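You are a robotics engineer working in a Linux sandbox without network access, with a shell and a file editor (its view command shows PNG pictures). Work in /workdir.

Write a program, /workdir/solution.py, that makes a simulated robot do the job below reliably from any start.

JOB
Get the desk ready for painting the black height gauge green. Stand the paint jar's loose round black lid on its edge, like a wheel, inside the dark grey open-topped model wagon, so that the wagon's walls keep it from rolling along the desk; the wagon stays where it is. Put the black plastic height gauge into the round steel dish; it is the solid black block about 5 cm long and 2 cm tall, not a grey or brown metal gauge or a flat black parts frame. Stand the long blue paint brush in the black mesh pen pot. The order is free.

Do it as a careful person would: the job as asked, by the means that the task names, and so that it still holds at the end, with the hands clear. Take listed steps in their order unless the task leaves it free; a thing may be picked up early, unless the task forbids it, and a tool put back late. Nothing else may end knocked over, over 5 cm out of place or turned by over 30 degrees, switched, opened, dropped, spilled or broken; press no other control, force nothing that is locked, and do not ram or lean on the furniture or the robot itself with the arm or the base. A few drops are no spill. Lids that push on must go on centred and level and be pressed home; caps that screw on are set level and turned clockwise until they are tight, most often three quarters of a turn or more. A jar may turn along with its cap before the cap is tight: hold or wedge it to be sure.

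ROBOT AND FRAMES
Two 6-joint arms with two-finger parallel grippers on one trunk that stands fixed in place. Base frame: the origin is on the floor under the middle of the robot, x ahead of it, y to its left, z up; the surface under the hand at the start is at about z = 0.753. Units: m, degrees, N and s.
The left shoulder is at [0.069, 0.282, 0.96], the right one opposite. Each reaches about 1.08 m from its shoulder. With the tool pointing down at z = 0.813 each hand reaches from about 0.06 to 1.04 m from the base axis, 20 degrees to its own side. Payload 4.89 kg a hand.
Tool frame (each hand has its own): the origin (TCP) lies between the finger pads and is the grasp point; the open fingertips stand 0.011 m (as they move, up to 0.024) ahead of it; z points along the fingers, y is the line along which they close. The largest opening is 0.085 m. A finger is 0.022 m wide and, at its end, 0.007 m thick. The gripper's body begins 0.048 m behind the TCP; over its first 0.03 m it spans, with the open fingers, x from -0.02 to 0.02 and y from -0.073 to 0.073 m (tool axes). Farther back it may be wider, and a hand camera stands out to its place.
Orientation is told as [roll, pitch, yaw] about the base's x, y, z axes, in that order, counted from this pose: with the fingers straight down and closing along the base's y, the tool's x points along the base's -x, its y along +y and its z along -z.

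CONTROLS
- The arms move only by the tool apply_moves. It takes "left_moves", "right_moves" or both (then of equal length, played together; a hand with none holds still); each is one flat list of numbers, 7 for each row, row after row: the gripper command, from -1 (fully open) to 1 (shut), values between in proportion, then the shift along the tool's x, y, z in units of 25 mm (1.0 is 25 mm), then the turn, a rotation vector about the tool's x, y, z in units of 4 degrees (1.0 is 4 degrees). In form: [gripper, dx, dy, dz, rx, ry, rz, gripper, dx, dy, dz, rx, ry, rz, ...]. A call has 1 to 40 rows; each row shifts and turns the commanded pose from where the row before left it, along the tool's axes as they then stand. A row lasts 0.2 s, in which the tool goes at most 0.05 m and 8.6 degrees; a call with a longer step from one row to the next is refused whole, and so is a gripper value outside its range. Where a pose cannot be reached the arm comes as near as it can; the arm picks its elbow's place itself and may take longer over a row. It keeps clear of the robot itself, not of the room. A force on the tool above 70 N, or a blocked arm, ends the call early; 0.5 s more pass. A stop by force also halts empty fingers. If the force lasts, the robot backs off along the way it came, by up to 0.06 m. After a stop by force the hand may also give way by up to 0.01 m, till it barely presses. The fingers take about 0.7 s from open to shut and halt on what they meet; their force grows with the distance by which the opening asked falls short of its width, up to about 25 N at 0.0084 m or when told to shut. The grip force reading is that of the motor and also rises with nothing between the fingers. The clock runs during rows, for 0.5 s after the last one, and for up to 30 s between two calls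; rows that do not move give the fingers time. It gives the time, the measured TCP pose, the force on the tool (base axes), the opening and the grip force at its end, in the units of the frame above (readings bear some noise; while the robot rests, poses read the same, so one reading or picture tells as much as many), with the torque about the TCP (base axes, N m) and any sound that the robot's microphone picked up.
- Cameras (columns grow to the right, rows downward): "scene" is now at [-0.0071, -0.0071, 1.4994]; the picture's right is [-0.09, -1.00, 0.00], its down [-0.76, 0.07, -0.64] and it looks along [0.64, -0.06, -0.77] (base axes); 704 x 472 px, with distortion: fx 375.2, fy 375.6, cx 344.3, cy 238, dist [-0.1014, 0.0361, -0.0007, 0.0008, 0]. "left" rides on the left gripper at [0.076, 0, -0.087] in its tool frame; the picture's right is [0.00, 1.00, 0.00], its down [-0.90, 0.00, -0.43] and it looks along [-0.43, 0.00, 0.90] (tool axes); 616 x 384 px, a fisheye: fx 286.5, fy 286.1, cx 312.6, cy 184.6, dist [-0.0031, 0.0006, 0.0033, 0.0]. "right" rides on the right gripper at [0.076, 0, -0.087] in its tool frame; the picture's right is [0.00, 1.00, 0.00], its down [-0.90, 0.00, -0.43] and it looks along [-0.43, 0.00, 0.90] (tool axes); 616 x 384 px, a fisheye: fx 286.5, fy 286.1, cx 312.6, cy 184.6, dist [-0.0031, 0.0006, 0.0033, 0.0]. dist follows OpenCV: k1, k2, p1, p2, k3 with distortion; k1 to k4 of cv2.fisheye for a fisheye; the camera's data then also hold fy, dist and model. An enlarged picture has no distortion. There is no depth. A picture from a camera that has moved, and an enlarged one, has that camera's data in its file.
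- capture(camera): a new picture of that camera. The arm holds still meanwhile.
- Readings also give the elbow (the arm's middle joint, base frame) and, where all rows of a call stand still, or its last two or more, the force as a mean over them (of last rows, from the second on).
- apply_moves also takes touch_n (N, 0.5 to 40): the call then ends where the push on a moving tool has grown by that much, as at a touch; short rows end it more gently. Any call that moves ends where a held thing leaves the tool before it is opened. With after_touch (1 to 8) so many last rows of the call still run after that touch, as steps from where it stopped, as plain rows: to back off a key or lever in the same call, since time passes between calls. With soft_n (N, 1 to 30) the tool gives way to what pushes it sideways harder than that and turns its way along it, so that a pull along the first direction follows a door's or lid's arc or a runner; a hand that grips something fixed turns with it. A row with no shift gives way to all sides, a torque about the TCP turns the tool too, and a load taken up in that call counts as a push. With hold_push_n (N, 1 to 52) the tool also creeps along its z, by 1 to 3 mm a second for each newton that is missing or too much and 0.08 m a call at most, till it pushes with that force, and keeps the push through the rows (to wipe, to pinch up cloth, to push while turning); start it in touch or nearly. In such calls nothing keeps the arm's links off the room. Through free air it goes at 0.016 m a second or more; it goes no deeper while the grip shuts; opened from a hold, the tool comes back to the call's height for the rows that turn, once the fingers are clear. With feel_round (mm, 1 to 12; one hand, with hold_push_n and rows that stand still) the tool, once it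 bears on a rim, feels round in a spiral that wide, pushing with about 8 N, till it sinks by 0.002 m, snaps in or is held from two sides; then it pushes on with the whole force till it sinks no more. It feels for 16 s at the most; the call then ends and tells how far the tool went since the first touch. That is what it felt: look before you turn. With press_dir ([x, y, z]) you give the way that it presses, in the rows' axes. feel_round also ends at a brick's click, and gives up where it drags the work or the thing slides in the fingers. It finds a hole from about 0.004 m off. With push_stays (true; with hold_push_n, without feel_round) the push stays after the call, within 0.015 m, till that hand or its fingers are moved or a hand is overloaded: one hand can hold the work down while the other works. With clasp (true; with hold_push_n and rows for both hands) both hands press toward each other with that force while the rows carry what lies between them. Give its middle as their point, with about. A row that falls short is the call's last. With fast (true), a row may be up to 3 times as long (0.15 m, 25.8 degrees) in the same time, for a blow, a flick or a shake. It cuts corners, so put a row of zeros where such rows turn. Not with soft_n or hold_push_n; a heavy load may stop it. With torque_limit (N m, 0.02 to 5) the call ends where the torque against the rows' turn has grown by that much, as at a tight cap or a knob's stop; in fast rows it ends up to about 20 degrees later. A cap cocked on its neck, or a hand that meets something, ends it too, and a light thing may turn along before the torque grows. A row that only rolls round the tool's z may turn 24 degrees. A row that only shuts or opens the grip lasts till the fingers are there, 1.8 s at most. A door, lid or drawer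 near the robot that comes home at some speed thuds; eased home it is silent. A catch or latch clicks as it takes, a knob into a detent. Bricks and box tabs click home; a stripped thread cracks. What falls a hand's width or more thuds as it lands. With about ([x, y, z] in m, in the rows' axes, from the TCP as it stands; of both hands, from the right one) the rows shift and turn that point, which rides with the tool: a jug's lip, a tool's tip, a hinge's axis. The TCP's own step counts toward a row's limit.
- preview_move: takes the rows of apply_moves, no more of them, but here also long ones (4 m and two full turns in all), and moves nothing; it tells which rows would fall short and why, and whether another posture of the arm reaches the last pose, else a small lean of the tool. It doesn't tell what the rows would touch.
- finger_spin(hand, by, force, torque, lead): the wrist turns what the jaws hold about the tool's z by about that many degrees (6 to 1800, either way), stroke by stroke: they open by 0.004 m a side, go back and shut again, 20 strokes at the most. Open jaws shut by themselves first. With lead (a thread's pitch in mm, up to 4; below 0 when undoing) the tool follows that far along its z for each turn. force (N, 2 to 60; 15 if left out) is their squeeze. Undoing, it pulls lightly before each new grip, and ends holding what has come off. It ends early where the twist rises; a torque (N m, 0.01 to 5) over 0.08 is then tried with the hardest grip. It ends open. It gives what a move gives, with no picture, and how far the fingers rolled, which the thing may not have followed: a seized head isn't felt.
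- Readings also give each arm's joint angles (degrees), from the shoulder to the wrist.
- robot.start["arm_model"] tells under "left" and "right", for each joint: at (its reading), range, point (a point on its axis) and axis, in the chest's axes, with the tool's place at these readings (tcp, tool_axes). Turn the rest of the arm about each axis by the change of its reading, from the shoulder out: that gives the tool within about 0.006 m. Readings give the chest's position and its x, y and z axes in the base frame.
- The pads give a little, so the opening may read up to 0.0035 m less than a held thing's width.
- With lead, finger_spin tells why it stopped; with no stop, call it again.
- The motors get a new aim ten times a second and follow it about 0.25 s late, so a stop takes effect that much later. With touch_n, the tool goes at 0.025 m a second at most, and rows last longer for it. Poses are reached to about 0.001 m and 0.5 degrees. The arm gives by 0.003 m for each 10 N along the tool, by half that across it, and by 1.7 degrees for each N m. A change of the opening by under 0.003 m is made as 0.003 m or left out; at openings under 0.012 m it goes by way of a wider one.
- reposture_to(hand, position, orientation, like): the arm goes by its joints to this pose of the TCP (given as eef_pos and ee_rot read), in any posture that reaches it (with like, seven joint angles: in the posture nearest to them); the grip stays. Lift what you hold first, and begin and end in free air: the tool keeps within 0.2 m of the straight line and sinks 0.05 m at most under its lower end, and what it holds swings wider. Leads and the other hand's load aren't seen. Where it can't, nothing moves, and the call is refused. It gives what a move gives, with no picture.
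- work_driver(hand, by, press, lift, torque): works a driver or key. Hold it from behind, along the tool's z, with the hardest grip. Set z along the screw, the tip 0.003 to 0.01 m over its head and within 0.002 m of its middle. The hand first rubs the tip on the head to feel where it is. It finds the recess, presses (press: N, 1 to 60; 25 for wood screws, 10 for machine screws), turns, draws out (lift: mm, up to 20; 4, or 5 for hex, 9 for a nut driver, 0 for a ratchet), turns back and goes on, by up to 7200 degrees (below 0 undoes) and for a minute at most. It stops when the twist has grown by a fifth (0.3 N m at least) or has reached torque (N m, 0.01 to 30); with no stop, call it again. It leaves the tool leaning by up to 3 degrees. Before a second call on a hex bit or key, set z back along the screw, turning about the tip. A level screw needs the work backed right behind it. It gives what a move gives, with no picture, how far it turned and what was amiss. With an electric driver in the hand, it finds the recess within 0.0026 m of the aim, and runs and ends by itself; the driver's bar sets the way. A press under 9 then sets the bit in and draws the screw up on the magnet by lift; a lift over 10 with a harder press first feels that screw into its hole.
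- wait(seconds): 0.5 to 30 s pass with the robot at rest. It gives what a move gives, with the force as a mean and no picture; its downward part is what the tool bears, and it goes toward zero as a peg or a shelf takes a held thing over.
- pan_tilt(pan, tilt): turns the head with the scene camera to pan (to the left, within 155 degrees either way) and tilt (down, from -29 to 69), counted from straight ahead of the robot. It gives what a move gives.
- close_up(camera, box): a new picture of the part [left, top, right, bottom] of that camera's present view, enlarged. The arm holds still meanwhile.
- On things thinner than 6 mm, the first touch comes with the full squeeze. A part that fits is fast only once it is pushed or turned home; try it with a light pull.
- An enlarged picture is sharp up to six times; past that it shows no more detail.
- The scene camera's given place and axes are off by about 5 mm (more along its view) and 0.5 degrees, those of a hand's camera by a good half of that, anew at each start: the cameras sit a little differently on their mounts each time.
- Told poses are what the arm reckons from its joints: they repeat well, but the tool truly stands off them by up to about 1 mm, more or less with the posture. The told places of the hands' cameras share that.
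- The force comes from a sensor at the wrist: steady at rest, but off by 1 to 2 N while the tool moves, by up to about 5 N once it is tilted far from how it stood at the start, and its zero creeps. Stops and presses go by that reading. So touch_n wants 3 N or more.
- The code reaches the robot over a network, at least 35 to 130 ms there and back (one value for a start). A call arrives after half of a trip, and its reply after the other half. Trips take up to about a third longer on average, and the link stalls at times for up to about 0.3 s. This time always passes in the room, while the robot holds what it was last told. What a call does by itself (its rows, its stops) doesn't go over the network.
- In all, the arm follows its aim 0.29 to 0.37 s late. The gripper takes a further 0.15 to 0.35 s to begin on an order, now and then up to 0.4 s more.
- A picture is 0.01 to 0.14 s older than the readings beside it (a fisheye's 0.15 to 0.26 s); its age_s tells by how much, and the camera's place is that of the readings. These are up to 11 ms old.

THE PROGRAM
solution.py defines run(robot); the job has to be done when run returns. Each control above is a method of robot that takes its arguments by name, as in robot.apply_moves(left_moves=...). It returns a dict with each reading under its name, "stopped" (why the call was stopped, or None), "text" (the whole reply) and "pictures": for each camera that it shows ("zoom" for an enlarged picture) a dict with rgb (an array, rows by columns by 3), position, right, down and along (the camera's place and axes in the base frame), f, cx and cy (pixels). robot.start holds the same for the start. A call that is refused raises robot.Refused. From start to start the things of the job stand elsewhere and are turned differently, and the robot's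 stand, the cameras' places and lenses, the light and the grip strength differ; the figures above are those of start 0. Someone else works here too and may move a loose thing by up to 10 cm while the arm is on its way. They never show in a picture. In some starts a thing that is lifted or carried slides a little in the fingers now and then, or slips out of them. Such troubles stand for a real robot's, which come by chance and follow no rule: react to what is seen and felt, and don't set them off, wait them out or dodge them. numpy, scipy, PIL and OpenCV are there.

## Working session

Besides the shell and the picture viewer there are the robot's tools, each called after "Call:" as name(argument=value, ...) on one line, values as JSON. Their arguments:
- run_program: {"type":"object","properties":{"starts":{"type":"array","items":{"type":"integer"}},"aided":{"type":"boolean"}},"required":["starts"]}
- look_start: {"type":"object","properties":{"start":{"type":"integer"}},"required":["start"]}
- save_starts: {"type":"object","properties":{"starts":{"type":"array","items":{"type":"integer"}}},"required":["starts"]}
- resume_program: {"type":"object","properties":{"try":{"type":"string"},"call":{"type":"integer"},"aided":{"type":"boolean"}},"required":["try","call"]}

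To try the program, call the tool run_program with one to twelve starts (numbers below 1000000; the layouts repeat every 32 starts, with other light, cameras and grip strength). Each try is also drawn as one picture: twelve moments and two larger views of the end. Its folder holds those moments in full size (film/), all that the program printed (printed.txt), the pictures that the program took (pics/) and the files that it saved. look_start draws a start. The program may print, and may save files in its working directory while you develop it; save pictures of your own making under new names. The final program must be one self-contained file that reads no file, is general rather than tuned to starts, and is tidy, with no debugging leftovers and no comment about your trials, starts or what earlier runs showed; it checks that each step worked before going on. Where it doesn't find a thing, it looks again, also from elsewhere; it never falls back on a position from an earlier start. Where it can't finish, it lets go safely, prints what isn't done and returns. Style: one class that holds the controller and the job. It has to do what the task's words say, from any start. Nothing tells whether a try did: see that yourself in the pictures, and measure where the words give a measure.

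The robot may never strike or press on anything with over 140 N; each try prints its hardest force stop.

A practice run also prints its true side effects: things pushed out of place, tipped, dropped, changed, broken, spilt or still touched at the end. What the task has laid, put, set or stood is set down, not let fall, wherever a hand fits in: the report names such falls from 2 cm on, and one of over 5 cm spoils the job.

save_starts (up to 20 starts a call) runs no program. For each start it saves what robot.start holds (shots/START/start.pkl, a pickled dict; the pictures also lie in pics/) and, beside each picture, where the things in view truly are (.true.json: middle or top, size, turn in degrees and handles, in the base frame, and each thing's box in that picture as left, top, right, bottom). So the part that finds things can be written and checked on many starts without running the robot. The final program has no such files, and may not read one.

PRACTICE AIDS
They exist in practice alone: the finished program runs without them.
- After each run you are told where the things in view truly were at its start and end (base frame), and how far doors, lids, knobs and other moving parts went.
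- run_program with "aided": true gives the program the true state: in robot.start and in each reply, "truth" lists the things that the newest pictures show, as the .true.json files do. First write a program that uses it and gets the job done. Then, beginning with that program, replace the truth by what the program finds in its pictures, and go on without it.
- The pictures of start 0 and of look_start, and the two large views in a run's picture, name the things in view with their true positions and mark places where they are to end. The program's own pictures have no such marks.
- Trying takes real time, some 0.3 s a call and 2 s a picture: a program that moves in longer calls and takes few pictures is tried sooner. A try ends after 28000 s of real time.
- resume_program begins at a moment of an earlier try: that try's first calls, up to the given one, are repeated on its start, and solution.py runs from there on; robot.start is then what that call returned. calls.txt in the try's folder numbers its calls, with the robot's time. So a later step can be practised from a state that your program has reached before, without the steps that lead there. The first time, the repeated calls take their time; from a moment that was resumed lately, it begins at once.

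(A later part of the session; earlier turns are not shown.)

```bash
cd /workdir && cat src/b_motion.py
```

```text
def lid_rests():
    """The ways in which the lid can rest in the wagon, on its edge and fallen over.
    Each is its middle and its axle in the wagon's frame."""
    upright = [[0, y, WAGON_FLOOR + LID_RADIUS, *heading(np.pi / 2 + yaw)]
               for y in np.linspace(-0.008, 0.008, 17) for yaw in np.linspace(-0.5, 0.5, 11)]
    fallen = [[0, 0, WAGON_TOP + LID_THICKNESS / 2, *heading(np.pi / 2, 1.55)]]
    for tilt, side, play in itertools.product((0.56, 0.8), (-1, 1), (0.0, 0.001, 0.002)):
        foot = [0, side * (WAGON_WIDTH / 2 - play - (WAGON_TOP - WAGON_FLOOR) / np.tan(tilt)), WAGON_FLOOR]
        axle = heading(side * np.pi / 2, tilt + np.pi / 2)
        fallen.append([*(foot + LID_RADIUS * heading(side * np.pi / 2, tilt) + LID_THICKNESS / 2 * axle), *axle])
    return np.array(upright), np.array(fallen)


class DeskJob:
    """The controller of the two arms and the three cameras, and the job that they do."""

    def __init__(self, robot):
        self.robot = robot
        self.state = robot.start
        self.opening = {hand: WIDEST for hand in HANDS}
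        self.load = {hand: None for hand in HANDS}
        self.mount_error = {camera: np.zeros(6) for camera in HANDS + ("scene",)}
        self.head_view = robot.start["pictures"]["scene"]
        self.places = {}
        self.covers = {}
        self.slopes = dict.fromkeys(KINDS, 0.0)
        self.front = WORK_MIDDLE[0] - WORK_REACH[0]
        self.misses = {name: [] for name in KINDS}
        self.tries = dict.fromkeys(HOMES, 0)
        self.stowed = set()
        self.tiles = {}

    # ---------------------------------------------------------------- the arms' geometry

    def pose(self, hand):
        angles = Rotation.from_euler("xyz", self.state[hand + "_ee_rot"], degrees=True)
        return np.array(self.state[hand + "_eef_pos"]), angles.as_matrix() @ FINGERS_DOWN

    def joints(self, hand):
        return np.radians(self.state[hand + "_joint angles"])

    def chain(self, hand, joints):
        """The tool's pose at these joint angles, and a point and the axis of each joint."""
        model = self.robot.start["arm_model"][hand]
        axes = np.array(self.robot.start["chest axes"]).T
        shift = np.array(self.robot.start["chest position"])
        points, hinges = [], []
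        for point, axis, angle in zip(model["point"], model["axis"], joints - np.radians(model["at"])):
            points.append(axes @ point + shift)
            hinges.append(axes @ axis)
            swing = turn(hinges[-1] * angle)
            axes, shift = swing @ axes, swing @ (shift - points[-1]) + points[-1]
        pose = axes @ model["tcp"] + shift, axes @ np.array(model["tool_axes"]).T
        return pose, np.array(points), np.array(hinges)

    def follow(self, hand, joints, pose):
        """The joint angles next to the given ones that reach a pose, or None."""
        limits = np.radians(self.robot.start["arm_model"][hand]["range"])
        moving = limits[:, 1] > limits[:, 0]
        solved = joints.copy()
        for _ in range(10):
            (place, axes), points, hinges = self.chain(hand, solved)
            error = np.concatenate([pose[0] - place, 0.3 * axes @ turn_between(axes, pose[1])])
            if np.linalg.norm(error) < 1e-3:
                room = np.minimum(solved - limits[:, 0], limits[:, 1] - solved)[moving]
                smooth = np.abs(solved - joints).max() < 0.6
                return solved if smooth and room.min() > 0.05 and abs(np.sin(solved[5])) > 0.2 else None
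            jacobian = np.vstack([np.cross(hinges, place - points).T, 0.3 * hinges.T])
            solved += jacobian.T @ np.linalg.solve(jacobian @ jacobian.T + 1e-5 * np.eye(6), error)
        return None

    @staticmethod
    def hand_balls(pose, opening, load=None):
        """Balls (x, y, z, radius) that cover the fingers with their load, and the rest of the hand."""
        tip, half = fingertip(opening), opening / 2
        knuckle = np.array([0, half + 0.026, tip - 0.051, 0.015])
        corner = np.array([0, 0.056 + 0.07 * opening, -0.064 - 0.28 * opening, 0.015])
        finger = np.array([[x, half + 0.0035, tip - back, 0.0045] for x in (-0.007, 0.007) for back in (0.0045, 0.018)]
                          + [[0, half + 0.011, tip - 0.03, 0.012], knuckle, (knuckle + corner) / 2, corner])
        fingers = np.vstack([finger, finger * [1, -1, 1, 1]] + ([load.balls] if load else []))
        body = np.array([[0, 0, -0.078, 0.034], [0, 0, -0.11, 0.04], [0, 0, -0.15, 0.042], [0, 0, -0.19, 0.046],
                         [0, 0, -0.245, 0.064], [0.05, 0, -0.125, 0.025], [0.08, 0, -0.102, 0.028]])
        return [np.column_stack([pose[0] + part[:, :3] @ pose[1].T, part[:, 3]]) for part in (fingers, body)]

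    def arm_balls(self, hand, joints):
        """Balls that cover the forearm and the wrist."""
        (place, axes), points, _ = self.chain(hand, joints)
        elbow, first, second, third = points[3], points[4], points[5], place - 0.242 * axes[:, 2]
        forearm = [[*(elbow + share * (first - elbow)), 0.058] for share in np.linspace(0, 0.85, 7)]
        return np.array(forearm + [[*first, 0.064], [*(first + second) / 2, 0.05], [*second, 0.064],
                                   [*(second + third) / 2, 0.05]])

    def whole_arm(self, hand, loaded=True):
        parts = self.hand_balls(self.pose(hand), self.state[hand + "_opening"], self.load[hand] if loaded else None)
        return np.vstack(parts + [self.arm_balls(hand, self.joints(hand))])

    def posts(self, ignore=()):
        """Upright cylinders (x, y, top, radius) that cover the things found so far."""
        posts = [post for name, cover in self.covers.items() if name not in ignore for post in cover]
        return np.array(posts).reshape(-1, 4)

    @staticmethod
    def gap(fingers, body, posts, others=None):
        """The least clearance of these balls; the body also keeps above the desk's low clutter."""
        balls = np.vstack([fingers, body])
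        gaps = [(body[:, 2] - body[:, 3]).min() - CLUTTER + 0.01]
        if len(posts):
            beside = np.linalg.norm(balls[:, None, :2] - posts[:, :2], axis=2) - posts[:, 3]
            above = balls[:, None, 2] - posts[:, 2]
            gaps.append((np.hypot(np.maximum(beside, 0), np.maximum(above, 0)) - balls[:, 3:]).min())
        if others is not None:
            between = np.linalg.norm(balls[:, None, :3] - others[:, :3], axis=2)
            gaps.append((between - balls[:, 3:] - others[:, 3]).min())
        return min(gaps)

    # ---------------------------------------------------------------- paths

    @staticmethod
    def path(start, goal, step, long_way=False, about=np.zeros(3)):
        """Poses, one a row, that ease from start to goal; the tool point about goes straight."""
        (yaw, lean), (last_yaw, last_lean) = yaw_and_lean(start[1]), yaw_and_lean(goal[1])
        twist = wrap(last_yaw - yaw)
        if long_way:
            twist -= np.copysign(2 * np.pi, twist)
        first, last = start[0] + start[1] @ about, goal[0] + goal[1] @ about
        angle = np.hypot(twist, 1.15 * np.linalg.norm(last_lean - lean))
        length = np.linalg.norm(last - first) + angle * np.linalg.norm(about)
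        count = int(np.ceil(max(length / step, angle / np.radians(7.0), 1e-6)))
        count += count > 1 and step > 0.004
        speeds = np.ones(count)
        if step > 0.004:
            speeds[[0, -1]] = 0.5
        poses = []
        for share in np.cumsum(speeds) / speeds.sum():
            axes = tool_axes(yaw + share * twist, lean + share * (last_lean - lean))
            poses.append((first + share * (last - first) - axes @ about, axes))
        return poses

    def trace(self, hand, joints, poses):
        """The joint angles along these poses, or None where the arm cannot follow."""
        track = []
        for pose in poses:
            joints = self.follow(hand, joints, pose)
            if joints is None:
                return None
            track.append(joints)
        return track

    def route(self, hand, waypoints, step, start=None, about=np.zeros(3)):
        """Poses and joint angles through the waypoints, turning the way that the wrist allows."""
        pose, joints = start or (self.pose(hand), self.joints(hand))
        poses, track = [], []
        for waypoint in waypoints:
            for long_way in (False, True):
                leg = self.path(pose, waypoint, step, long_way, about)
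                angles = self.trace(hand, joints, leg)
                if angles is not None:
                    break
            else:
                return None
            poses, track, pose, joints = poses + leg, track + angles, waypoint, angles[-1]
        return poses, track

    def route_gaps(self, hand, route, opening, load, ignore=()):
        """The clearance at each pose of a route, from the things and from the other arm."""
        posts, others = self.posts(ignore), self.whole_arm(OTHER[hand])
        gaps = []
        for pose, joints in zip(*route):
            fingers, body = self.hand_balls(pose, opening, load)
            gaps.append(self.gap(fingers, np.vstack([body, self.arm_balls(hand, joints)]), posts, others))
        return np.array(gaps)

    def clear_route(self, hand, goal, ignore=(), about=np.zeros(3)):
        """The lowest route to a pose that keeps clear of everything, or None.
        Only straight above its two ends may it be as tight as they are."""
        place, axes = start = self.pose(hand)
        opening, load = self.opening[hand], self.load[hand]
        here = self.route_gaps(hand, ([start], [self.joints(hand)]), opening, load, ignore)[0]
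        first, last = (place + axes @ about)[2], (goal[0] + goal[1] @ about)[2]
        options = [[goal]] + [[shifted(start, (z - first) * UP), shifted(goal, (z - last) * UP), goal]
                              for z in max(first, last) + np.array([0.0, 0.015, 0.03, 0.06, 0.1, 0.15, 0.22])]
        for waypoints in options:
            route = self.route(hand, waypoints, 0.025 if load else 0.045, about=about)
            if route is None:
                continue
            gaps = self.route_gaps(hand, route, opening, load, ignore)
            needed = [min(0.015, here - 0.002 + 0.3 * aside(pose, start), gaps[-1] - 0.002 + 0.3 * aside(pose, goal))
                      for pose in route[0]]
            if gaps[-1] > 0.003 and (gaps > needed).all() and self.reaches(hand, route[0]):
                return route
        return None

    def reaches(self, hand, poses):
        """Whether the robot itself says that the arm can follow these poses."""
        poses = poses[::-1][::int(np.ceil(len(poses) / 40))][::-1]
        return f"{hand} hand would fall short" not in self.robot.preview_move(**{hand + "_moves": self.rows(hand, poses)})

    # ---------------------------------------------------------------- moving

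    def command(self, hand):
        return float(np.clip(1 - 2 * self.opening[hand] / WIDEST, -1, 1))

    def rows(self, hand, poses):
        rows, (place, axes) = [], self.pose(hand)
        for next_place, next_axes in poses:
            shift = axes.T @ (next_place - place) / 0.025
            rows += [self.command(hand), *shift.tolist(), *(np.degrees(turn_between(axes, next_axes)) / 4).tolist()]
            place, axes = next_place, next_axes
        return rows

    def play(self, hand, poses, **options):
        """Runs the poses and returns why the robot stopped early, or None."""
        self.tiles.clear()
        for first in range(0, max(len(poses) - 1, 1), 39):
            self.state = self.robot.apply_moves(**{hand + "_moves": self.rows(hand, poses[first:first + 40])}, **options)
            if self.state["stopped"]:
                return self.state["stopped"]
        return None

    def drive(self, hand, poses, **options):
        """Runs the poses to their end, lets the arm settle and checks that it arrived."""
        stopped = self.play(hand, poses + poses[-1:] * 2, **options)
        if stopped:
            raise RuntimeError(f"the {hand} hand stopped: {stopped}")
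        if not alike(self.pose(hand), poses[-1], 0.006, 0.05):
            raise RuntimeError(f"the {hand} hand fell short of its pose")

    def move(self, hand, goal, step=0.012, **options):
        self.drive(hand, self.path(self.pose(hand), goal, step), **options)

    def travel(self, hand, *goals, ignore=(), about=np.zeros(3)):
        """Goes by a clear route to the first of these poses that has one."""
        for goal in goals:
            route = self.clear_route(hand, goal, ignore, about)
            if route is not None:
                self.drive(hand, route[0])
                return goal
        raise RuntimeError(f"the {hand} hand has no clear way")

    def feel(self, hand, goal, slack, step=0.001):
        """Goes slowly toward a pose until it touches something, and tells how far short it stopped.
        A touch more than slack short of the pose counts only if it comes twice at the same place."""
        short = np.inf
        while True:
            stopped = self.play(hand, self.path(self.pose(hand), goal, step), touch_n=3.0)
            before, short = short, np.linalg.norm(self.pose(hand)[0] - goal[0])
            if not stopped or short < slack or before - short < 0.002:
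                return short

    def grip(self, hand, opening):
        """Drives the fingers to an opening and returns the one that they reached."""
        if opening != self.opening[hand]:
            self.opening[hand] = opening
            self.play(hand, [self.pose(hand)])
        return self.state[hand + "_opening"]

    def park(self, hand):
        """Raises a hand out of the head camera's view and out of the other hand's way."""
        goal = np.array([0.42, 0.40 * SIDE[hand], 1.2]), FINGERS_DOWN
        if np.linalg.norm(self.pose(hand)[0] - goal[0]) < 0.02:
            return
        route = self.clear_route(hand, goal)
        if route:
            self.drive(hand, route[0])
        else:
            place, axes = self.pose(hand)
            self.play(hand, self.path((place, axes), (at(place, goal[0][2]), axes), 0.02), touch_n=10.0)
            if self.pose(hand)[0][2] < DESK + 0.3:
                raise RuntimeError(f"the {hand} hand cannot be raised")
            self.state = self.robot.reposture_to(hand=hand, position=goal[0].tolist(), orientation=[0, 0, 0],
                                                 like=list(self.robot.start[hand + "_joint angles"]))

    # ---------------------------------------------------------------- cameras

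    def placed(self, picture, error):
        """A picture's camera, moved by the error of its mount (a shift and a turn in its own axes)."""
        axes = np.column_stack([picture["right"], picture["down"], picture["along"]])
        return {"position": picture["position"] + axes @ error[:3], "axes": axes @ turn(error[3:]),
                "f": picture["f"], "centre": np.array([picture["cx"], picture["cy"]]), "rgb": picture["rgb"]}

    def live_pixels(self, camera, points):
        """Where points lie in a camera's present, distorted view, and the size of that view."""
        lens = self.robot.start["pictures"][camera]
        if camera == "scene":
            view = self.placed(self.head_view, np.zeros(6))
            local = (points - view["position"]) @ view["axes"]
        else:
            place, axes = self.pose(camera)
            local = ((points - place) @ axes - HAND_CAMERA) @ np.array([[0, -0.903, -0.43], [1, 0, 0], [0, -0.43, 0.903]])
        off_axis = np.maximum(np.linalg.norm(local[:, :2], axis=1, keepdims=True), 1e-9)
        angle = np.minimum(np.arctan2(off_axis, local[:, 2:]), 1.0)
        radius = angle if lens.get("model") == "fisheye" else np.tan(angle)
        radius = radius * (1 + lens["dist"][0] * radius ** 2 + lens["dist"][1] * radius ** 4)
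        return lens["f"] * radius * local[:, :2] / off_axis + [lens["cx"], lens["cy"]], lens["rgb"].shape[1::-1]

    def picture(self, camera, points):
        """An enlarged picture, as the robot gives it, of the part of the view that holds these points."""
        pixels, size = self.live_pixels(camera, np.asarray(points))
        low = np.clip(pixels.min(0), 0, np.array(size) - 40)
        high = np.clip(pixels.max(0), low + 40, size)
        box = [int(value) for value in (*low, *high)]
        return self.robot.close_up(camera=camera, box=box)["pictures"]["zoom"]

    def view(self, camera, points):
        """An enlarged view of these points, with its maps of features."""
        view = self.placed(self.picture(camera, points), self.mount_error[camera])
        arms = np.vstack([self.whole_arm(hand, loaded=False) for hand in HANDS])
        return self.masked({**view, "maps": self.features(view, np.mean(points, 0))}, arms)

    def aim_head(self, point):
        """Turns the head to a point unless that is near the middle of its view already."""
        ray = point - self.head_view["position"]
        if ray @ self.head_view["along"] < np.cos(0.12) * np.linalg.norm(ray):
            pan, tilt = np.degrees([np.arctan2(ray[1], ray[0]), np.arctan2(-ray[2], np.hypot(*ray[:2]))])
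            self.robot.pan_tilt(pan=float(pan), tilt=float(min(tilt, 68)))
            self.state = self.robot.wait(seconds=0.5)
            self.head_view = self.robot.capture(camera="scene")["pictures"]["scene"]
```

```bash
cd /workdir && cat src/f_job.py
```

```text
    # ---------------------------------------------------------------- picking up and setting down

    def choose(self, hand, poses, ignore=(), margin=0.01):
        """The first of these poses that the arm reaches with a margin to spare, or else the roomiest, or None."""
        posts = self.posts(ignore)
        gaps = np.array([self.gap(*self.hand_balls(pose, self.opening[hand], self.load[hand]), posts) for pose in poses])
        for index in np.argsort(-np.minimum(gaps, margin), kind="stable"):
            if gaps[index] > 0.003 and self.route(hand, [shifted(poses[index], 0.08 * UP), poses[index]], 0.045):
                return poses[index]
        return None

    def yaws(self, hand, yaw):
        """A yaw and its opposite, the handier one first."""
        own = yaw_and_lean(self.pose(hand)[1])[0]
        return sorted((yaw, yaw + np.pi), key=lambda yaw: abs(wrap(yaw - own)) + abs(wrap(yaw)) / 2)

    def line_up(self, hand, name, poses, height):
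        """Brings a hand that high over the best of a thing's poses and returns it, or None if none has room.
        The hand first stands a little to one side, where its camera sees the whole thing."""
        goal = self.choose(hand, poses(), (name,))
        for _ in range(5):
            if not goal:
                return None
            self.travel(hand, *[shifted(goal, (height + more) * UP - back * goal[1][:, 0])
                                for more in (0, 0.03, 0.07) for back in (0.035, 0.0)])
            if not (self.measure(hand, name, lenience=0.1) or self.load[hand] and self.measure(hand, name, 0.12)):
                self.misses[name].append(self.places[name])
                raise RuntimeError(f"the {name} is not where the head saw it")
            last, goal = goal, self.choose(hand, poses(), (name,))
            if goal and alike(last, goal, 0.015, 0.3):
                self.travel(hand, shifted(goal, height * UP))
                return goal
        raise RuntimeError(f"the {name} does not stay in one place")

    def check_grip(self, hand, name):
        if not GRIPS[name][0] < self.state[hand + "_opening"] < GRIPS[name][1]:
            raise RuntimeError(f"the {name} is not properly in the {hand} hand")

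    def drag(self, hand, name):
        """Draws a thing out of a tight place, with the tips of the shut fingers on its top."""
        def tops():
            top = at(self.places[name], self.floor(name, self.places[name]) + KINDS[name].height)
            return [touching(top, tool_axes(yaw), 0.0) for yaw in sorted(np.arange(-6, 6) * np.pi / 6, key=abs)]

        def room(shift):
            gaps = [self.gap(*self.hand_balls(shifted(top, share * shift - KINDS[name].height * UP), 0.0), self.posts((name,)))
                    for share in (0.25, 0.5, 0.75, 1.0)]
            return min(sum(gaps), 2 * (top[0][0] + shift[0] - self.front))

        self.grip(hand, 0.0)
        top = self.line_up(hand, name, tops, 0.03)
        if top:
            self.feel(hand, shifted(top, -0.7 * KINDS[name].height * UP), 0.02, step=0.002)
            shift = max(circle(np.zeros(3), 0.05, 16), key=room)
            self.play(hand, self.path(self.pose(hand), shifted(self.pose(hand), shift), 0.003), hold_push_n=4.0)
            self.move(hand, shifted(self.pose(hand), 0.02 * UP), step=0.005)

    def pick(self, hand, name, grasps, opening):
        """Takes a thing by the best of its grasps, each a point under it and the tool's axes.
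        After a miss, another grasp comes first."""
        def poses():
            poses = [touching(*grasp, opening) for grasp in grasps()]
            return poses[self.missed(name, self.places[name]) % 4:] + poses

        self.grip(hand, opening)
        grasp = self.line_up(hand, name, poses, KINDS[name].height + 0.022)
        if not grasp:
            self.drag(hand, name)
            raise RuntimeError(f"there was no room for the fingers beside the {name}")
        self.take(hand, name, grasp)

    def take(self, hand, name, grasp):
        """Feels for the surface on both sides of a thing, grips it just above that and lifts it a little."""
        self.misses[name].append(self.places[name])
        if self.feel(hand, shifted(grasp, -0.005 * UP), 0.009, step=0.002) > 0.03:
            raise RuntimeError(f"the fingers met something on the way down to the {name}")
        felt = self.pose(hand)[0][2] - grasp[0][2]
        swing = fingertip(np.mean(GRIPS[name])) - fingertip(self.opening[hand])
        self.move(hand, shifted(grasp, (felt + swing + 0.0007) * UP))
        self.grip(hand, 0.0)
        self.check_grip(hand, name)
        place, axes = self.pose(hand)
        balls = self.covers.pop(name)
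        balls[:, :3] = (balls[:, :3] + (felt - KINDS[name].height / 2) * UP - place) @ axes
        self.load[hand] = Load(name, balls)
        self.move(hand, shifted((place, axes), 0.015 * UP), step=0.005)
        self.check_grip(hand, name)
        self.misses[name].pop()

    def resting(self, hand, point, yaw):
        """The pose, at that yaw, in which the load rests level on a surface at a point."""
        name, balls = self.load[hand]
        way = balls[-1] - balls[0]
        pitch = turn([0, np.arctan(way[2] / way[0]) if name == "brush" else 0.0, 0])
        return point + ((pitch @ balls[0, :3])[2] + KINDS[name].height / 2) * UP, tool_axes(yaw) @ pitch

    def set_down(self, hand, goal, early):
        """Lowers the load until it stands, which may be up to early above the pose."""
        self.move(hand, shifted(goal, (early + 0.003) * UP), step=0.005, touch_n=6.0)
        if self.feel(hand, shifted(goal, -0.008 * UP), 0.011) > 0.008 + early:
            raise RuntimeError(f"the {self.load[hand].name} met something on the way down")

    def release(self, hand, spare):
        """Opens the fingers by that much and draws them straight back."""
        self.grip(hand, self.state[hand + "_opening"] + spare)
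        self.load[hand] = None
        place, axes = self.pose(hand)
        self.move(hand, (place - 0.05 * axes[:, 2], axes), step=0.008)

    def put_in(self, hand, home, seats, depth, early):
        """Lines the load up over a container of that depth, sets it down in the best of its seats and lets go."""
        name = self.load[hand].name
        seat = self.line_up(hand, home, seats, depth + 0.017)
        if not seat:
            raise RuntimeError(f"there is no room for the hand over the {home}")
        self.check_grip(hand, name)
        self.set_down(hand, seat, early)
        self.release(hand, 0.013)

    def put_aside(self, hand):
        """Sets what a hand holds down on a free part of the desk, with room to grip it anew."""
        spots = lattice((self.front + 0.14, 0.15 * SIDE[hand]), (0.06, 0.3), 0.03, DESK)
        poses = [self.resting(hand, spot, yaw) for spot in sorted(spots, key=lambda spot: apart(spot, self.pose(hand)[0]))
                 if not self.inside("dish", spot) for yaw in self.yaws(hand, np.pi / 2)]
        posts = self.posts()
        posts[:, 3] += np.where(posts[:, 2] >= POT_TOP, 0.07, 0.02)
        poses.sort(key=lambda pose: -min(self.gap(*self.hand_balls(pose, 0.03, self.load[hand]), posts), 0.003))
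        goal = self.choose(hand, poses[:40]) or poses[0]
        self.travel(hand, shifted(goal, 0.03 * UP))
        self.set_down(hand, goal, 0.02)
        self.release(hand, 0.014)

    def stand_back(self):
        """Empties both hands, setting down what they still hold, parks them and looks at the desk."""
        for hand in sorted(HANDS, key=lambda hand: self.load[hand] is not None):
            if self.load[hand] and self.state[hand + "_opening"] > 0.002:
                self.move(hand, shifted(self.pose(hand), 0.02 * UP))
                self.put_aside(hand)
            elif self.opening[hand] == 0 or self.pose(hand)[0][2] < CLUTTER:
                self.release(hand, 0.012 if self.opening[hand] == 0 else 0.0)
            self.park(hand)
        self.aim_head(WORK_MIDDLE - [0.09, 0, 0])

    # ---------------------------------------------------------------- the lid

    def meeting(self, giver):
        """The poses, in a V, in which one hand holds the lid by its rim and the other by its faces."""
        taker, posts = OTHER[giver], self.posts()
        options = []
        for z, azimuth in itertools.product((0.075, 0.09, 0.12, 0.16), (0.0, -0.4, 0.4)):
            side = heading(azimuth + SIDE[giver] * np.pi / 2)
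            giving, taking = -(side + UP) / np.sqrt(2), (side - UP) / np.sqrt(2)
            for spot in lattice((self.front + 0.16, 0.0), (0.04, 0.2), 0.04, DESK + z):
                give = (spot - giving * (fingertip(2 * LID_RADIUS) - 0.0048),
                        np.column_stack([taking, np.cross(giving, taking), giving]))
                take = (spot - taking * (fingertip(LID_THICKNESS) + 0.002),
                        np.column_stack([-heading(azimuth), np.cross(taking, -heading(azimuth)), taking]))
                gap = min(self.gap(*self.hand_balls(pose, 0.05), posts) for pose in (give, take))
                below = (np.linalg.norm(posts[:, :2] - spot[:2], axis=1) - posts[:, 3]).min()
                cost = 4 * z + 0.1 * abs(azimuth) + 0.3 * apart(spot, self.places["wagon"]) - 2 * min(below, 0.05)
                if gap > 0.004:
                    options.append((cost - 10 * min(gap, 0.012), give, take))
        for _, give, take in sorted(options, key=lambda option: option[0]):
            if self.clear_route(giver, give) and self.clear_route(taker, shifted(take, 0.12 * UP - 0.08 * take[1][:, 2])):
                return give, take
        raise RuntimeError("there is no room to pass the lid from hand to hand")

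    def pass_lid(self, giver):
        """Passes the lid to the other hand, which then holds it on edge."""
        taker = OTHER[giver]
        give, take = self.meeting(giver)
        self.grip(taker, 0.03)
        self.travel(giver, give)
        self.travel(taker, shifted(take, -0.05 * take[1][:, 2]))
        self.check_grip(giver, "lid")
        self.move(taker, shifted(take, -0.022 * take[1][:, 2]), step=0.008)
        if self.feel(taker, take, 0.002, step=0.002) > 0.003:
            raise RuntimeError("the fingers met the lid's rim")
        self.grip(taker, 0.0)
        self.check_grip(taker, "wheel")
        ahead = fingertip(LID_THICKNESS) + 0.002
        self.load[taker] = Load("wheel", np.array([[0, 0, ahead, LID_RADIUS]]))
        self.release(giver, 0.018)
        self.check_grip(taker, "wheel")
        self.park(giver)

    def free_lid(self):
        """Takes a lid that has fallen over out of the wagon and lays it on the desk.
        Where an end wall leaves no room for a finger, the lid is gripped above the walls."""
        lid = self.places["lid"]
        hand = "right" if lid[1] < 0 else "left"
        point = at(lid, WAGON_FLOOR if apart(lid, self.places["wagon"]) < 0.009 else WAGON_TOP + 0.005)
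        self.grip(hand, 0.044)
        grasps = [touching(point, tool_axes(yaw), 0.044) for yaw in self.yaws(hand, lid[2] + np.pi / 2)]
        grasp = self.choose(hand, grasps, ("wagon", "lid"))
        if not grasp:
            raise RuntimeError("there is no room for the hand over the wagon")
        self.travel(hand, shifted(grasp, 0.035 * UP))
        self.take(hand, "lid", grasp)
        self.stand_back()

    def stow_lid(self):
        """A lid that lies flat is gripped by its rim and passed on, to get it on edge."""
        self.need("wagon")
        if "lid" in self.covers and self.inside("wagon", self.places["lid"]):
            self.free_lid()
        form = self.need("lid", "wheel")
        hand = "right" if self.places[form][1] < self.places["wagon"][1] else "left"

        def rim_grasps():
            point = at(self.places["lid"], self.floor("lid", self.places["lid"]))
            return [(point, tool_axes(-SIDE[hand] * yaw)) for yaw in np.radians([60, 90, 30, 0, 120, -30, -60])]

        def face_grasps():
            point = at(self.places["wheel"], self.floor("wheel", self.places["wheel"]))
            return [(point, tool_axes(yaw)) for yaw in self.yaws(hand, self.places["wheel"][2])]

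        def seats():
            wagon = self.places["wagon"]
            return [self.resting(hand, at(wagon, WAGON_FLOOR), yaw) for yaw in self.yaws(hand, wagon[2])]

        if form == "lid":
            self.pick(hand, "lid", rim_grasps, 0.052)
            self.pass_lid(hand)
            hand = OTHER[hand]
        else:
            self.pick(hand, "wheel", face_grasps, 0.032)
        self.put_in(hand, "wagon", seats, WAGON_TOP - WAGON_FLOOR, 0.009)

    # ---------------------------------------------------------------- the gauge

    def bare_bearings(self):
        """The bearings from the dish's middle in which no small parts lie on its floor."""
        middle = at(self.places["dish"], DISH_FLOOR)
        view = self.view("scene", circle(middle, DISH_RADIUS))
        bearings = np.arange(24) * np.pi / 12
        places = np.array([[*(middle + 0.03 * heading(bearing))[:2], bearing] for bearing in bearings])
        parts = self.sample(view, "solid", self.spread(places, lattice((-0.008, 0), (0.018, 0.022), 0.001, DISH_FLOOR)))
        return bearings[np.argsort(self.average(parts))][:4]

    def stow_gauge(self):
        self.need("dish")
        bearings = self.bare_bearings()
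        self.need("gauge")
        hand = "right" if self.places["gauge"][1] + self.places["dish"][1] < 0.2 else "left"

        def grasps():
            place = self.places["gauge"]
            return [(at(place, self.floor("gauge", place)) + along * heading(place[2]), tool_axes(yaw))
                    for along in (0.0, 0.007, -0.007) for yaw in self.yaws(hand, place[2])]

        def seats():
            middle = at(self.places["dish"], DISH_FLOOR)
            return [self.resting(hand, middle + 0.03 * heading(bearing), yaw)
                    for bearing in bearings for yaw in self.yaws(hand, bearing + np.pi / 2)]

        self.pick(hand, "gauge", grasps, 0.038)
        self.put_in(hand, "dish", seats, DISH_TOP - DISH_FLOOR, 0.012)

    # ---------------------------------------------------------------- the brush

    def held_brush(self, hand):
        """The handle's end and the way to the bristles, in the tool's frame."""
        first, last = self.load[hand].balls[[0, -1], :3]
        way = (last - first) / np.linalg.norm(last - first)
        return first - BRUSH_RADIUS * way, way

    def measure_held_brush(self, hand):
        """Sees with the head how the brush sits between the fingers, as it may have slid or swung."""
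        place, axes = self.pose(hand)
        end, way = self.held_brush(hand)
        middle = place + axes @ (end + way * BRUSH_LENGTH / 2)
        view = self.view("scene", np.vstack([circle(middle + z * UP, 0.06) for z in (-0.14, 0.14)]))
        depths, angles, lengths = np.meshgrid(np.arange(0, 0.03, 0.003), np.arctan2(way[2], way[0]) + np.arange(-0.9, 0.9, 0.015),
                                              np.arange(0.04, 0.22, 0.002))
        ways = np.stack([np.cos(angles), 0 * angles, np.sin(angles)], -1).reshape(-1, 3)
        ends = depths.reshape(-1, 1) * UP - lengths.reshape(-1, 1) * ways
        scores = self.handle_score(reframed(view, place, axes), ends, ways)
        if scores.max() < 0.55:
            raise RuntimeError("the brush is not to be seen in the hand")
        end, way = (values[scores > scores.max() - 0.02].mean(0) for values in (ends, ways))
        balls = beads(end + BRUSH_RADIUS * way, end + (BRUSH_LENGTH - BRUSH_RADIUS) * way, BRUSH_RADIUS)
        self.load[hand] = self.load[hand]._replace(balls=balls)

    def brush_grasps(self):
        """Grasps on the brush. The first ones, toward the bristles and with the camera on that side,
        serve to stand it in the pot. The others only serve to fetch it from a tight place."""
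        place, slope = self.places["brush"], self.slopes["brush"]
        middle, way = at(place, self.floor("brush", place)), heading(place[2], slope)
        good = itertools.product([np.pi], (0.0, 0.25, 0.45), (0.135, 0.155, 0.125, 0.175, 0.145, 0.185))
        poor = itertools.product((0.0, np.pi), (0.0, 0.3, -0.3), (0.115, 0.135, 0.095, 0.155, 0.075, 0.18))
        last = itertools.product((0.0, np.pi), (0.0, -0.3, -0.5), (0.06, 0.045))
        grasps = []
        for flip, pitch, length in itertools.chain(good, poor, last):
            point = middle + (length - BRUSH_LENGTH / 2) * way
            lean = (pitch - slope) * heading(place[2] + np.pi / 2)
            grasps.append((at(point, max(point[2] - 0.012, DESK)), tool_axes(place[2] + flip, lean)))
        return grasps

    def brush_poses(self, hand, azimuth):
        """The poses that hold the brush at each stage of its way, with its bristles toward that azimuth."""
        end, way = self.held_brush(hand)
        poses = []
        for slope, z, distance in BRUSH_STAGES:
            axes = tool_axes(azimuth + np.pi, (slope + np.arctan2(way[2], way[0])) * np.cross(heading(azimuth), UP))
            poses.append((at(self.places["pot"], z) + distance * heading(azimuth) - axes @ end, axes))
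        return poses

    def brush_azimuth(self, hand):
        """The way in which the brush is to lean in the pot: across the head's line of sight, if the arm can."""
        sight = np.arctan2(self.places["pot"][1], self.places["pot"][0])
        for azimuth in sight - SIDE[hand] * np.radians([115, 130, 100, 75, 55, -75, -90]):
            level, *stages = self.brush_poses(hand, azimuth)
            stages.append(shifted(stages[-1], -0.05 * stages[-1][1][:, 2]))
            carry = self.clear_route(hand, level) or self.clear_route(hand, shifted(level, 0.05 * UP))
            rest = carry and self.route(hand, stages, 0.025, (carry[0][-1], carry[1][-1]), self.held_brush(hand)[0])
            if rest and self.route_gaps(hand, rest, 0.03, None).min() > 0.005 and self.reaches(hand, carry[0] + rest[0]):
                return azimuth
        raise RuntimeError("the arm cannot bring the brush over the pot")

    def stow_brush(self):
        """The brush is carried low and level, turned bristles up beside the pot and lowered onto its floor."""
        self.need("pot")
        self.need("brush")
        if self.tries["brush"] > 1:
            self.find_brush_slope()
        hand = "left" if self.places["brush"][1] + self.places["pot"][1] > -0.2 else "right"
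        self.park(OTHER[hand])
        self.pick(hand, "brush", self.brush_grasps, 0.03)
        end, way = self.held_brush(hand)
        if way[0] < 0 or end[0] * way[0] + (end[2] - fingertip(0.009)) * way[2] > -0.12:
            raise RuntimeError("the brush lies too tight to be gripped near its bristles")
        azimuth = self.brush_azimuth(hand)
        level, beside, over, seat = self.brush_poses(hand, azimuth)
        self.travel(hand, level, shifted(level, 0.05 * UP))
        self.travel(hand, beside, about=end)
        for _ in range(5):
            self.travel(hand, over, about=self.held_brush(hand)[0])
            self.check_grip(hand, "brush")
            self.measure_held_brush(hand)
            if not (self.measure("scene", "pot") or self.measure("scene", "pot", 0.12)):
                raise RuntimeError("the pot is no longer where it was")
            over, seat = self.brush_poses(hand, azimuth)[-2:]
            if alike(self.pose(hand), over, 0.015, 0.1):
                break
        self.move(hand, over)
        self.set_down(hand, seat, 0.012)
        self.release(hand, 0.025)

    # ---------------------------------------------------------------- the whole job

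    def persist(self, step, *arguments):
        """Tries a step, with both hands free at first, until it has worked or the attempts are spent."""
        for _ in range(ATTEMPTS):
            try:
                self.stand_back()
                step(*arguments)
                return True
            except (RuntimeError, LookupError, self.robot.Refused) as trouble:
                print(f"Setback: {trouble}.")
                self.state = self.robot.wait(seconds=1.0)
                if isinstance(trouble, LookupError):
                    break
        return False

    def prepare(self):
        self.find_front()
        self.scan("pot")
        self.calibrate()

    def stow(self, name):
        """Puts a thing where it belongs, and sees that it is there."""
        self.survey()
        self.tries[name] += 1
        if self.tries[name] == 1 or not self.is_stowed(name, expected=False):
            getattr(self, "stow_" + name)()
            self.stand_back()
            if not self.is_stowed(name, expected=True):
                raise RuntimeError(f"the {name} has not stayed in the {HOMES[name]}")
        self.stowed.add(name)

    def review(self):
        self.stowed = {name for name in HOMES if self.is_stowed(name, expected=name in self.stowed)}

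    def run(self):
        self.persist(self.prepare)
        for _ in range(2):
            for name in HOMES:
                if name not in self.stowed:
                    self.persist(self.stow, name)
            self.persist(self.review)
            if len(self.stowed) == len(HOMES):
                print("The lid stands in the wagon, the gauge lies in the dish and the brush stands in the pot.")
                return
        for name in HOMES.keys() - self.stowed:
            print(f"Not done: the {name} is not in the {HOMES[name]}.")


def run(robot):
    DeskJob(robot).run()
```

```bash
cd /workdir && cat src/e_look.py
```

```text
    # ---------------------------------------------------------------- looking

    def inside(self, home, place):
        """Whether a place lies on the floor of the dish or of the wagon."""
        if home not in self.places:
            return False
        if home == "dish":
            return apart(place, self.places["dish"]) < DISH_FLOOR_RADIUS
        local = turn(-self.places["wagon"][2] * UP) @ (at(place, 0) - at(self.places["wagon"], 0))
        return abs(local[0]) < WAGON_LENGTH / 2 and abs(local[1]) < WAGON_WIDTH / 2

    def floor(self, name, place):
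        """The height on which a thing stands at a place; for one that leans, the height under its middle."""
        if name in SMALL and self.inside("dish", place):
            return DISH_FLOOR
        if name in SMALL and self.inside("wagon", place):
            return WAGON_FLOOR
        return KINDS[name].floor + abs(np.sin(self.slopes[name])) * KINDS[name].length / 2

    def note(self, name, place):
        """Remembers a thing's place, and upright cylinders that cover it."""
        kind = KINDS[name]
        middle = at(place, self.floor(name, place) + kind.height)
        half = heading(place[2], self.slopes[name]) * (kind.length - kind.width) / 2
        self.places[name], self.covers[name] = np.array(place), beads(middle - half, middle + half, kind.width / 2)
        if name == "dish":
            self.covers[name] = hoop(middle, DISH_RADIUS - 0.004, 0.007)

    def missed(self, name, place):
        """How often a hand has failed to see or to grip a thing at a place."""
        return sum(apart(place, miss) < 0.02 for miss in self.misses[name])

    def walls(self):
        """Balls that cover the walls of the dish and the wagon, so that they are not taken for a part of a thing."""
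        balls = [np.zeros((0, 4))]
        if "dish" in self.covers:
            balls += [hoop(at(self.places["dish"], z), radius, 0.005) for z, radius in
                      np.linspace((DESK + 0.007, DISH_FLOOR_RADIUS + 0.003), (DISH_TOP - 0.005, DISH_RADIUS - 0.003), 4)]
        if "wagon" in self.covers:
            body = [lattice((0, 0), (WAGON_LENGTH / 2, WAGON_WIDTH / 2), 0.0055, z) for z in np.linspace(DESK + 0.005, WAGON_TOP - 0.003, 4)]
            body = self.spread(self.places["wagon"][None], np.vstack(body))[0]
            balls.append(np.column_stack([body, np.full(len(body), 0.003)]))
        return np.vstack(balls)

    def spot(self, view, name, centre, reach, lenience=0.0):
        """The best match (score, x, y, yaw) of a thing that is on the desk and no part of another, or None.
        A match loses some of its score for each time that a hand has missed the thing there."""
        if name in SMALL:
            view = self.masked(view, self.walls())
        view = reframed(view, (self.floor(name, centre) - KINDS[name].floor) * UP)
        others = self.posts(ignore=self.covers if name == "brush" else (name, "brush"))
        return max(((score - 0.1 * self.missed(name, place), *place)
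                    for score, *place in self.search(view, name, centre, reach)
                    if score >= KINDS[name].least - lenience and place[0] > self.front - 0.005
                    and (np.linalg.norm(others[:, :2] - place[:2], axis=1) > others[:, 3]).all()), default=None)

    def measure(self, camera, name, reach=0.025, lenience=0.0):
        """Looks for a thing round its last place and notes where it is; tells whether it was seen."""
        kind, place = KINDS[name], self.places[name]
        centre = at(place, kind.z + self.floor(name, place) - kind.floor)
        view = self.view(camera, circle(centre, kind.length / 2 + reach + 0.015))
        match = self.spot(view, name, centre, reach, lenience)
        if match:
            self.note(name, match[1:])
        return bool(match)

    def tile(self, centre, reach):
        """The head's view of a part of the desk, taken anew once an arm has moved."""
        key = (*centre, reach)
        if key not in self.tiles:
            self.tiles[key] = self.view("scene", lattice(centre, reach, reach, DESK))
        return self.tiles[key]

    def find_front(self):
        """Finds the desk's front edge, where the dark floor gives way to the lit wood."""
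        view = self.tile(WORK_MIDDLE, 0.36)
        xs = np.arange(WORK_MIDDLE[0] - 0.36, WORK_MIDDLE[0] - 0.12, 0.002)
        grid = np.dstack(np.broadcast_arrays(xs, np.linspace(-0.2, 0.2, 40)[:, None], DESK))
        behind, before = (self.sample(view, "light", grid + [shift, 0, 0]) for shift in (0.006, -0.006))
        self.front = xs[np.median(np.nan_to_num(behind - before), axis=0).argmax()]

    def hunt(self, name, centres, look, confirm):
        """Looks round one centre after another, from where a thing was last outward, until a match is sure.
        Notes the best match that a closer look confirms, and tells whether one did."""
        matches = []
        for centre in sorted(centres, key=lambda centre: apart(centre, self.places.get(name, WORK_MIDDLE + [0.1, -0.1, 0]))):
            matches += filter(None, [look(centre)])
            if matches and matches[-1][0] > 0.85:
                break
        for _, *place in sorted(matches, reverse=True):
            self.note(name, place)
            if confirm():
                return True
        self.covers.pop(name, None)
        return False

    def scan(self, name):
        """Searches the desk with the head, part by part; tells whether the thing was seen."""
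        def look(centre):
            low = np.maximum(centre[:2] - reach, WORK_MIDDLE[:2] - WORK_REACH)
            high = np.minimum(centre[:2] + reach, WORK_MIDDLE[:2] + WORK_REACH)
            return self.spot(self.tile(centre, reach), name, (low + high) / 2, (high - low) / 2)

        reach, step, ahead = (0.17, 0.25, 0.125) if name in ("gauge", "wheel") else (0.3, 0.36, 0.0)
        centres = lattice(WORK_MIDDLE + [ahead, 0, 0], WORK_REACH - 0.05, step, DESK)
        return self.hunt(name, centres, look, lambda: self.measure("scene", name))

    def look_down(self, place, height, yaw=0.0):
        """Brings the nearer hand, wide open, over a place, with the other one out of its way, and returns it."""
        hand = "left" if place[1] > 0 else "right"
        self.park(OTHER[hand])
        self.grip(hand, WIDEST)
        yaw = self.yaws(hand, yaw)[0]
        self.travel(hand, *[(at(place, DESK + height + more) - 0.02 * heading(yaw + twist), tool_axes(yaw + twist))
                            for more in (0, 0.06, 0.12, 0.18) for twist in (0, -1.2, 1.2)])
        return hand

    def sweep(self, name):
        """Searches the desk with the hand cameras; tells whether the thing was seen."""
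        def look(centre):
            return self.spot(self.view(self.look_down(centre, 0.22), circle(at(centre, DESK), 0.24)), name, centre, 0.16)

        centres = [(self.front + x, y) for x in (0.11, 0.34) for y in np.linspace(-0.46, 0.46, 5)]
        return self.hunt(name, centres, look, lambda: self.measure(self.look_down(self.places[name], 0.22), name, lenience=0.1))

    def survey(self):
        """Finds anew, with the head, all things that have a part in what is left to do or may be in the way.
        A container that has not moved is known again even if something lies across it."""
        settled = self.stowed | {HOMES[name] for name in self.stowed}
        names = [name for name in KINDS if name not in settled and name != "wheel"]
        for name in names + ["wheel"] * ("lid" in names):
            self.covers.pop(name, None)
            self.slopes[name] = 0.0
        for name in names:
            known = name in HOMES.values() and name in self.places
            if not (known and self.measure("scene", name, 0.005, lenience=0.15)):
                self.scan(name)

    def need(self, *names):
        """The first of these that has been found or can be found from elsewhere."""
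        for look in (self.covers.__contains__, self.scan, self.sweep):
            for name in names:
                if look(name):
                    return name
        raise LookupError(f"the {names[0]} is not to be seen")

    def find_brush_slope(self):
        """A brush that has fallen may lean on something. Finds the slope on which the head and a hand agree."""
        centre = self.places["brush"]
        area = np.vstack([circle(at(centre, z), 0.18) for z in (DESK, POT_TOP)])
        self.stand_back()
        head, hand = self.view("scene", area), self.view(self.look_down(centre, 0.28), area)
        fits = []
        for slope in sorted(np.radians(np.arange(-56, 57, 4)), key=abs):
            self.slopes["brush"] = slope
            above = self.spot(hand, "brush", centre, 0.1)
            if above:
                beside = self.spot(head, "brush", above[1:], 0.012)
                agreement = beside[0] - abs(wrap(above[3] - beside[3])) - 10 * apart(above[1:], beside[1:]) if beside else 0
                fits.append((above[0] + max(agreement, 0) - 0.1 * abs(slope), slope, above[1:]))
                if fits[-1][0] > 1.75 and slope == 0:
                    break
        if not fits:
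            raise RuntimeError("the brush is not where the head saw it")
        _, self.slopes["brush"], place = max(fits)
        self.note("brush", place)

    def sees_lid_stowed(self, views):
        """Whether the lid stands on its edge in the wagon. Also notes one that has fallen over in it."""
        alongs = np.linspace(-1, 1, 35) * (WAGON_LENGTH / 2 - LID_RADIUS)
        scores = np.zeros((2, len(alongs)))
        for view in views:
            match = self.spot(view, "wagon", self.places["wagon"], 0.01, lenience=0.15)
            self.note("wagon", match[1:] if match else self.places["wagon"])
            wagon = self.places["wagon"]
            view = reframed(view, at(wagon, 0), turn(wagon[2] * UP))
            for row, rests in zip(scores, lid_rests()):
                middles = (rests[:, :3] + alongs[:, None, None] * heading(0.0)).reshape(-1, 3)
                axles = np.tile(rests[:, 3:], (len(alongs), 1))
                fits = self.rims(view, middles, axles, 0.0012) + 0.45 * self.wall_gaps(view, middles, axles)
                row += fits.reshape(len(alongs), -1).max(1) / len(views)
        if scores.max() < 0.66:
            return False
        fallen, along = np.unravel_index(scores.argmax(), scores.shape)
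        self.note("lid" if fallen else "wheel", wagon + alongs[along] * heading(wagon[2]))
        return not fallen

    def sees_gauge_stowed(self, views):
        for view in views:
            match = self.spot(view, "gauge", self.places["dish"], DISH_FLOOR_RADIUS)
            if match and self.inside("dish", match[1:]):
                self.note("gauge", match[1:])
                return True
        return False

    def sees_brush_stowed(self, views):
        """The handle shows as a blue line from the pot's floor to its rim and beyond."""
        pot = self.places["pot"]
        ends = lattice(pot, POT_RADIUS, 0.003, POT_FLOOR - 0.003)
        ends = ends[np.linalg.norm(ends[:, :2] - pot[:2], axis=1) < POT_RADIUS, None]
        ways = circle(at(pot, POT_TOP), POT_RADIUS - 0.007, 120) - ends
        ways /= np.linalg.norm(ways, axis=2, keepdims=True)
        scores = np.min([self.handle_score(view, ends, ways) for view in views], 0)
        if scores.max() < 0.4:
            return False
        end, bearing = np.unravel_index(scores.argmax(), scores.shape)
        self.covers["brush"] = beads(ends[end, 0], ends[end, 0] + BRUSH_LENGTH * ways[end, bearing], 0.015) + [0, 0, 0.015, 0]
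        return True

    def is_stowed(self, name, expected):
        """Whether a thing is seen where it belongs. The head alone may confirm what is expected;
        for anything else a hand looks too, across the head's line of sight."""
        if HOMES[name] not in self.places:
            return False
        sees = getattr(self, f"sees_{name}_stowed")
        home, size, length = self.places[HOMES[name]], KINDS[HOMES[name]], KINDS[name].length
        area = np.vstack([circle(at(home, DESK + z), size.length / 2 + length / 3) for z in (0, 1.6 * size.height)])
        views = [self.view("scene", area)]
        if expected and sees(views):
            return True
        views.append(self.view(self.look_down(home, length + 0.065, np.arctan2(home[1], home[0]) + np.pi / 2), area))
        self.stand_back()
        return sees(views)
```

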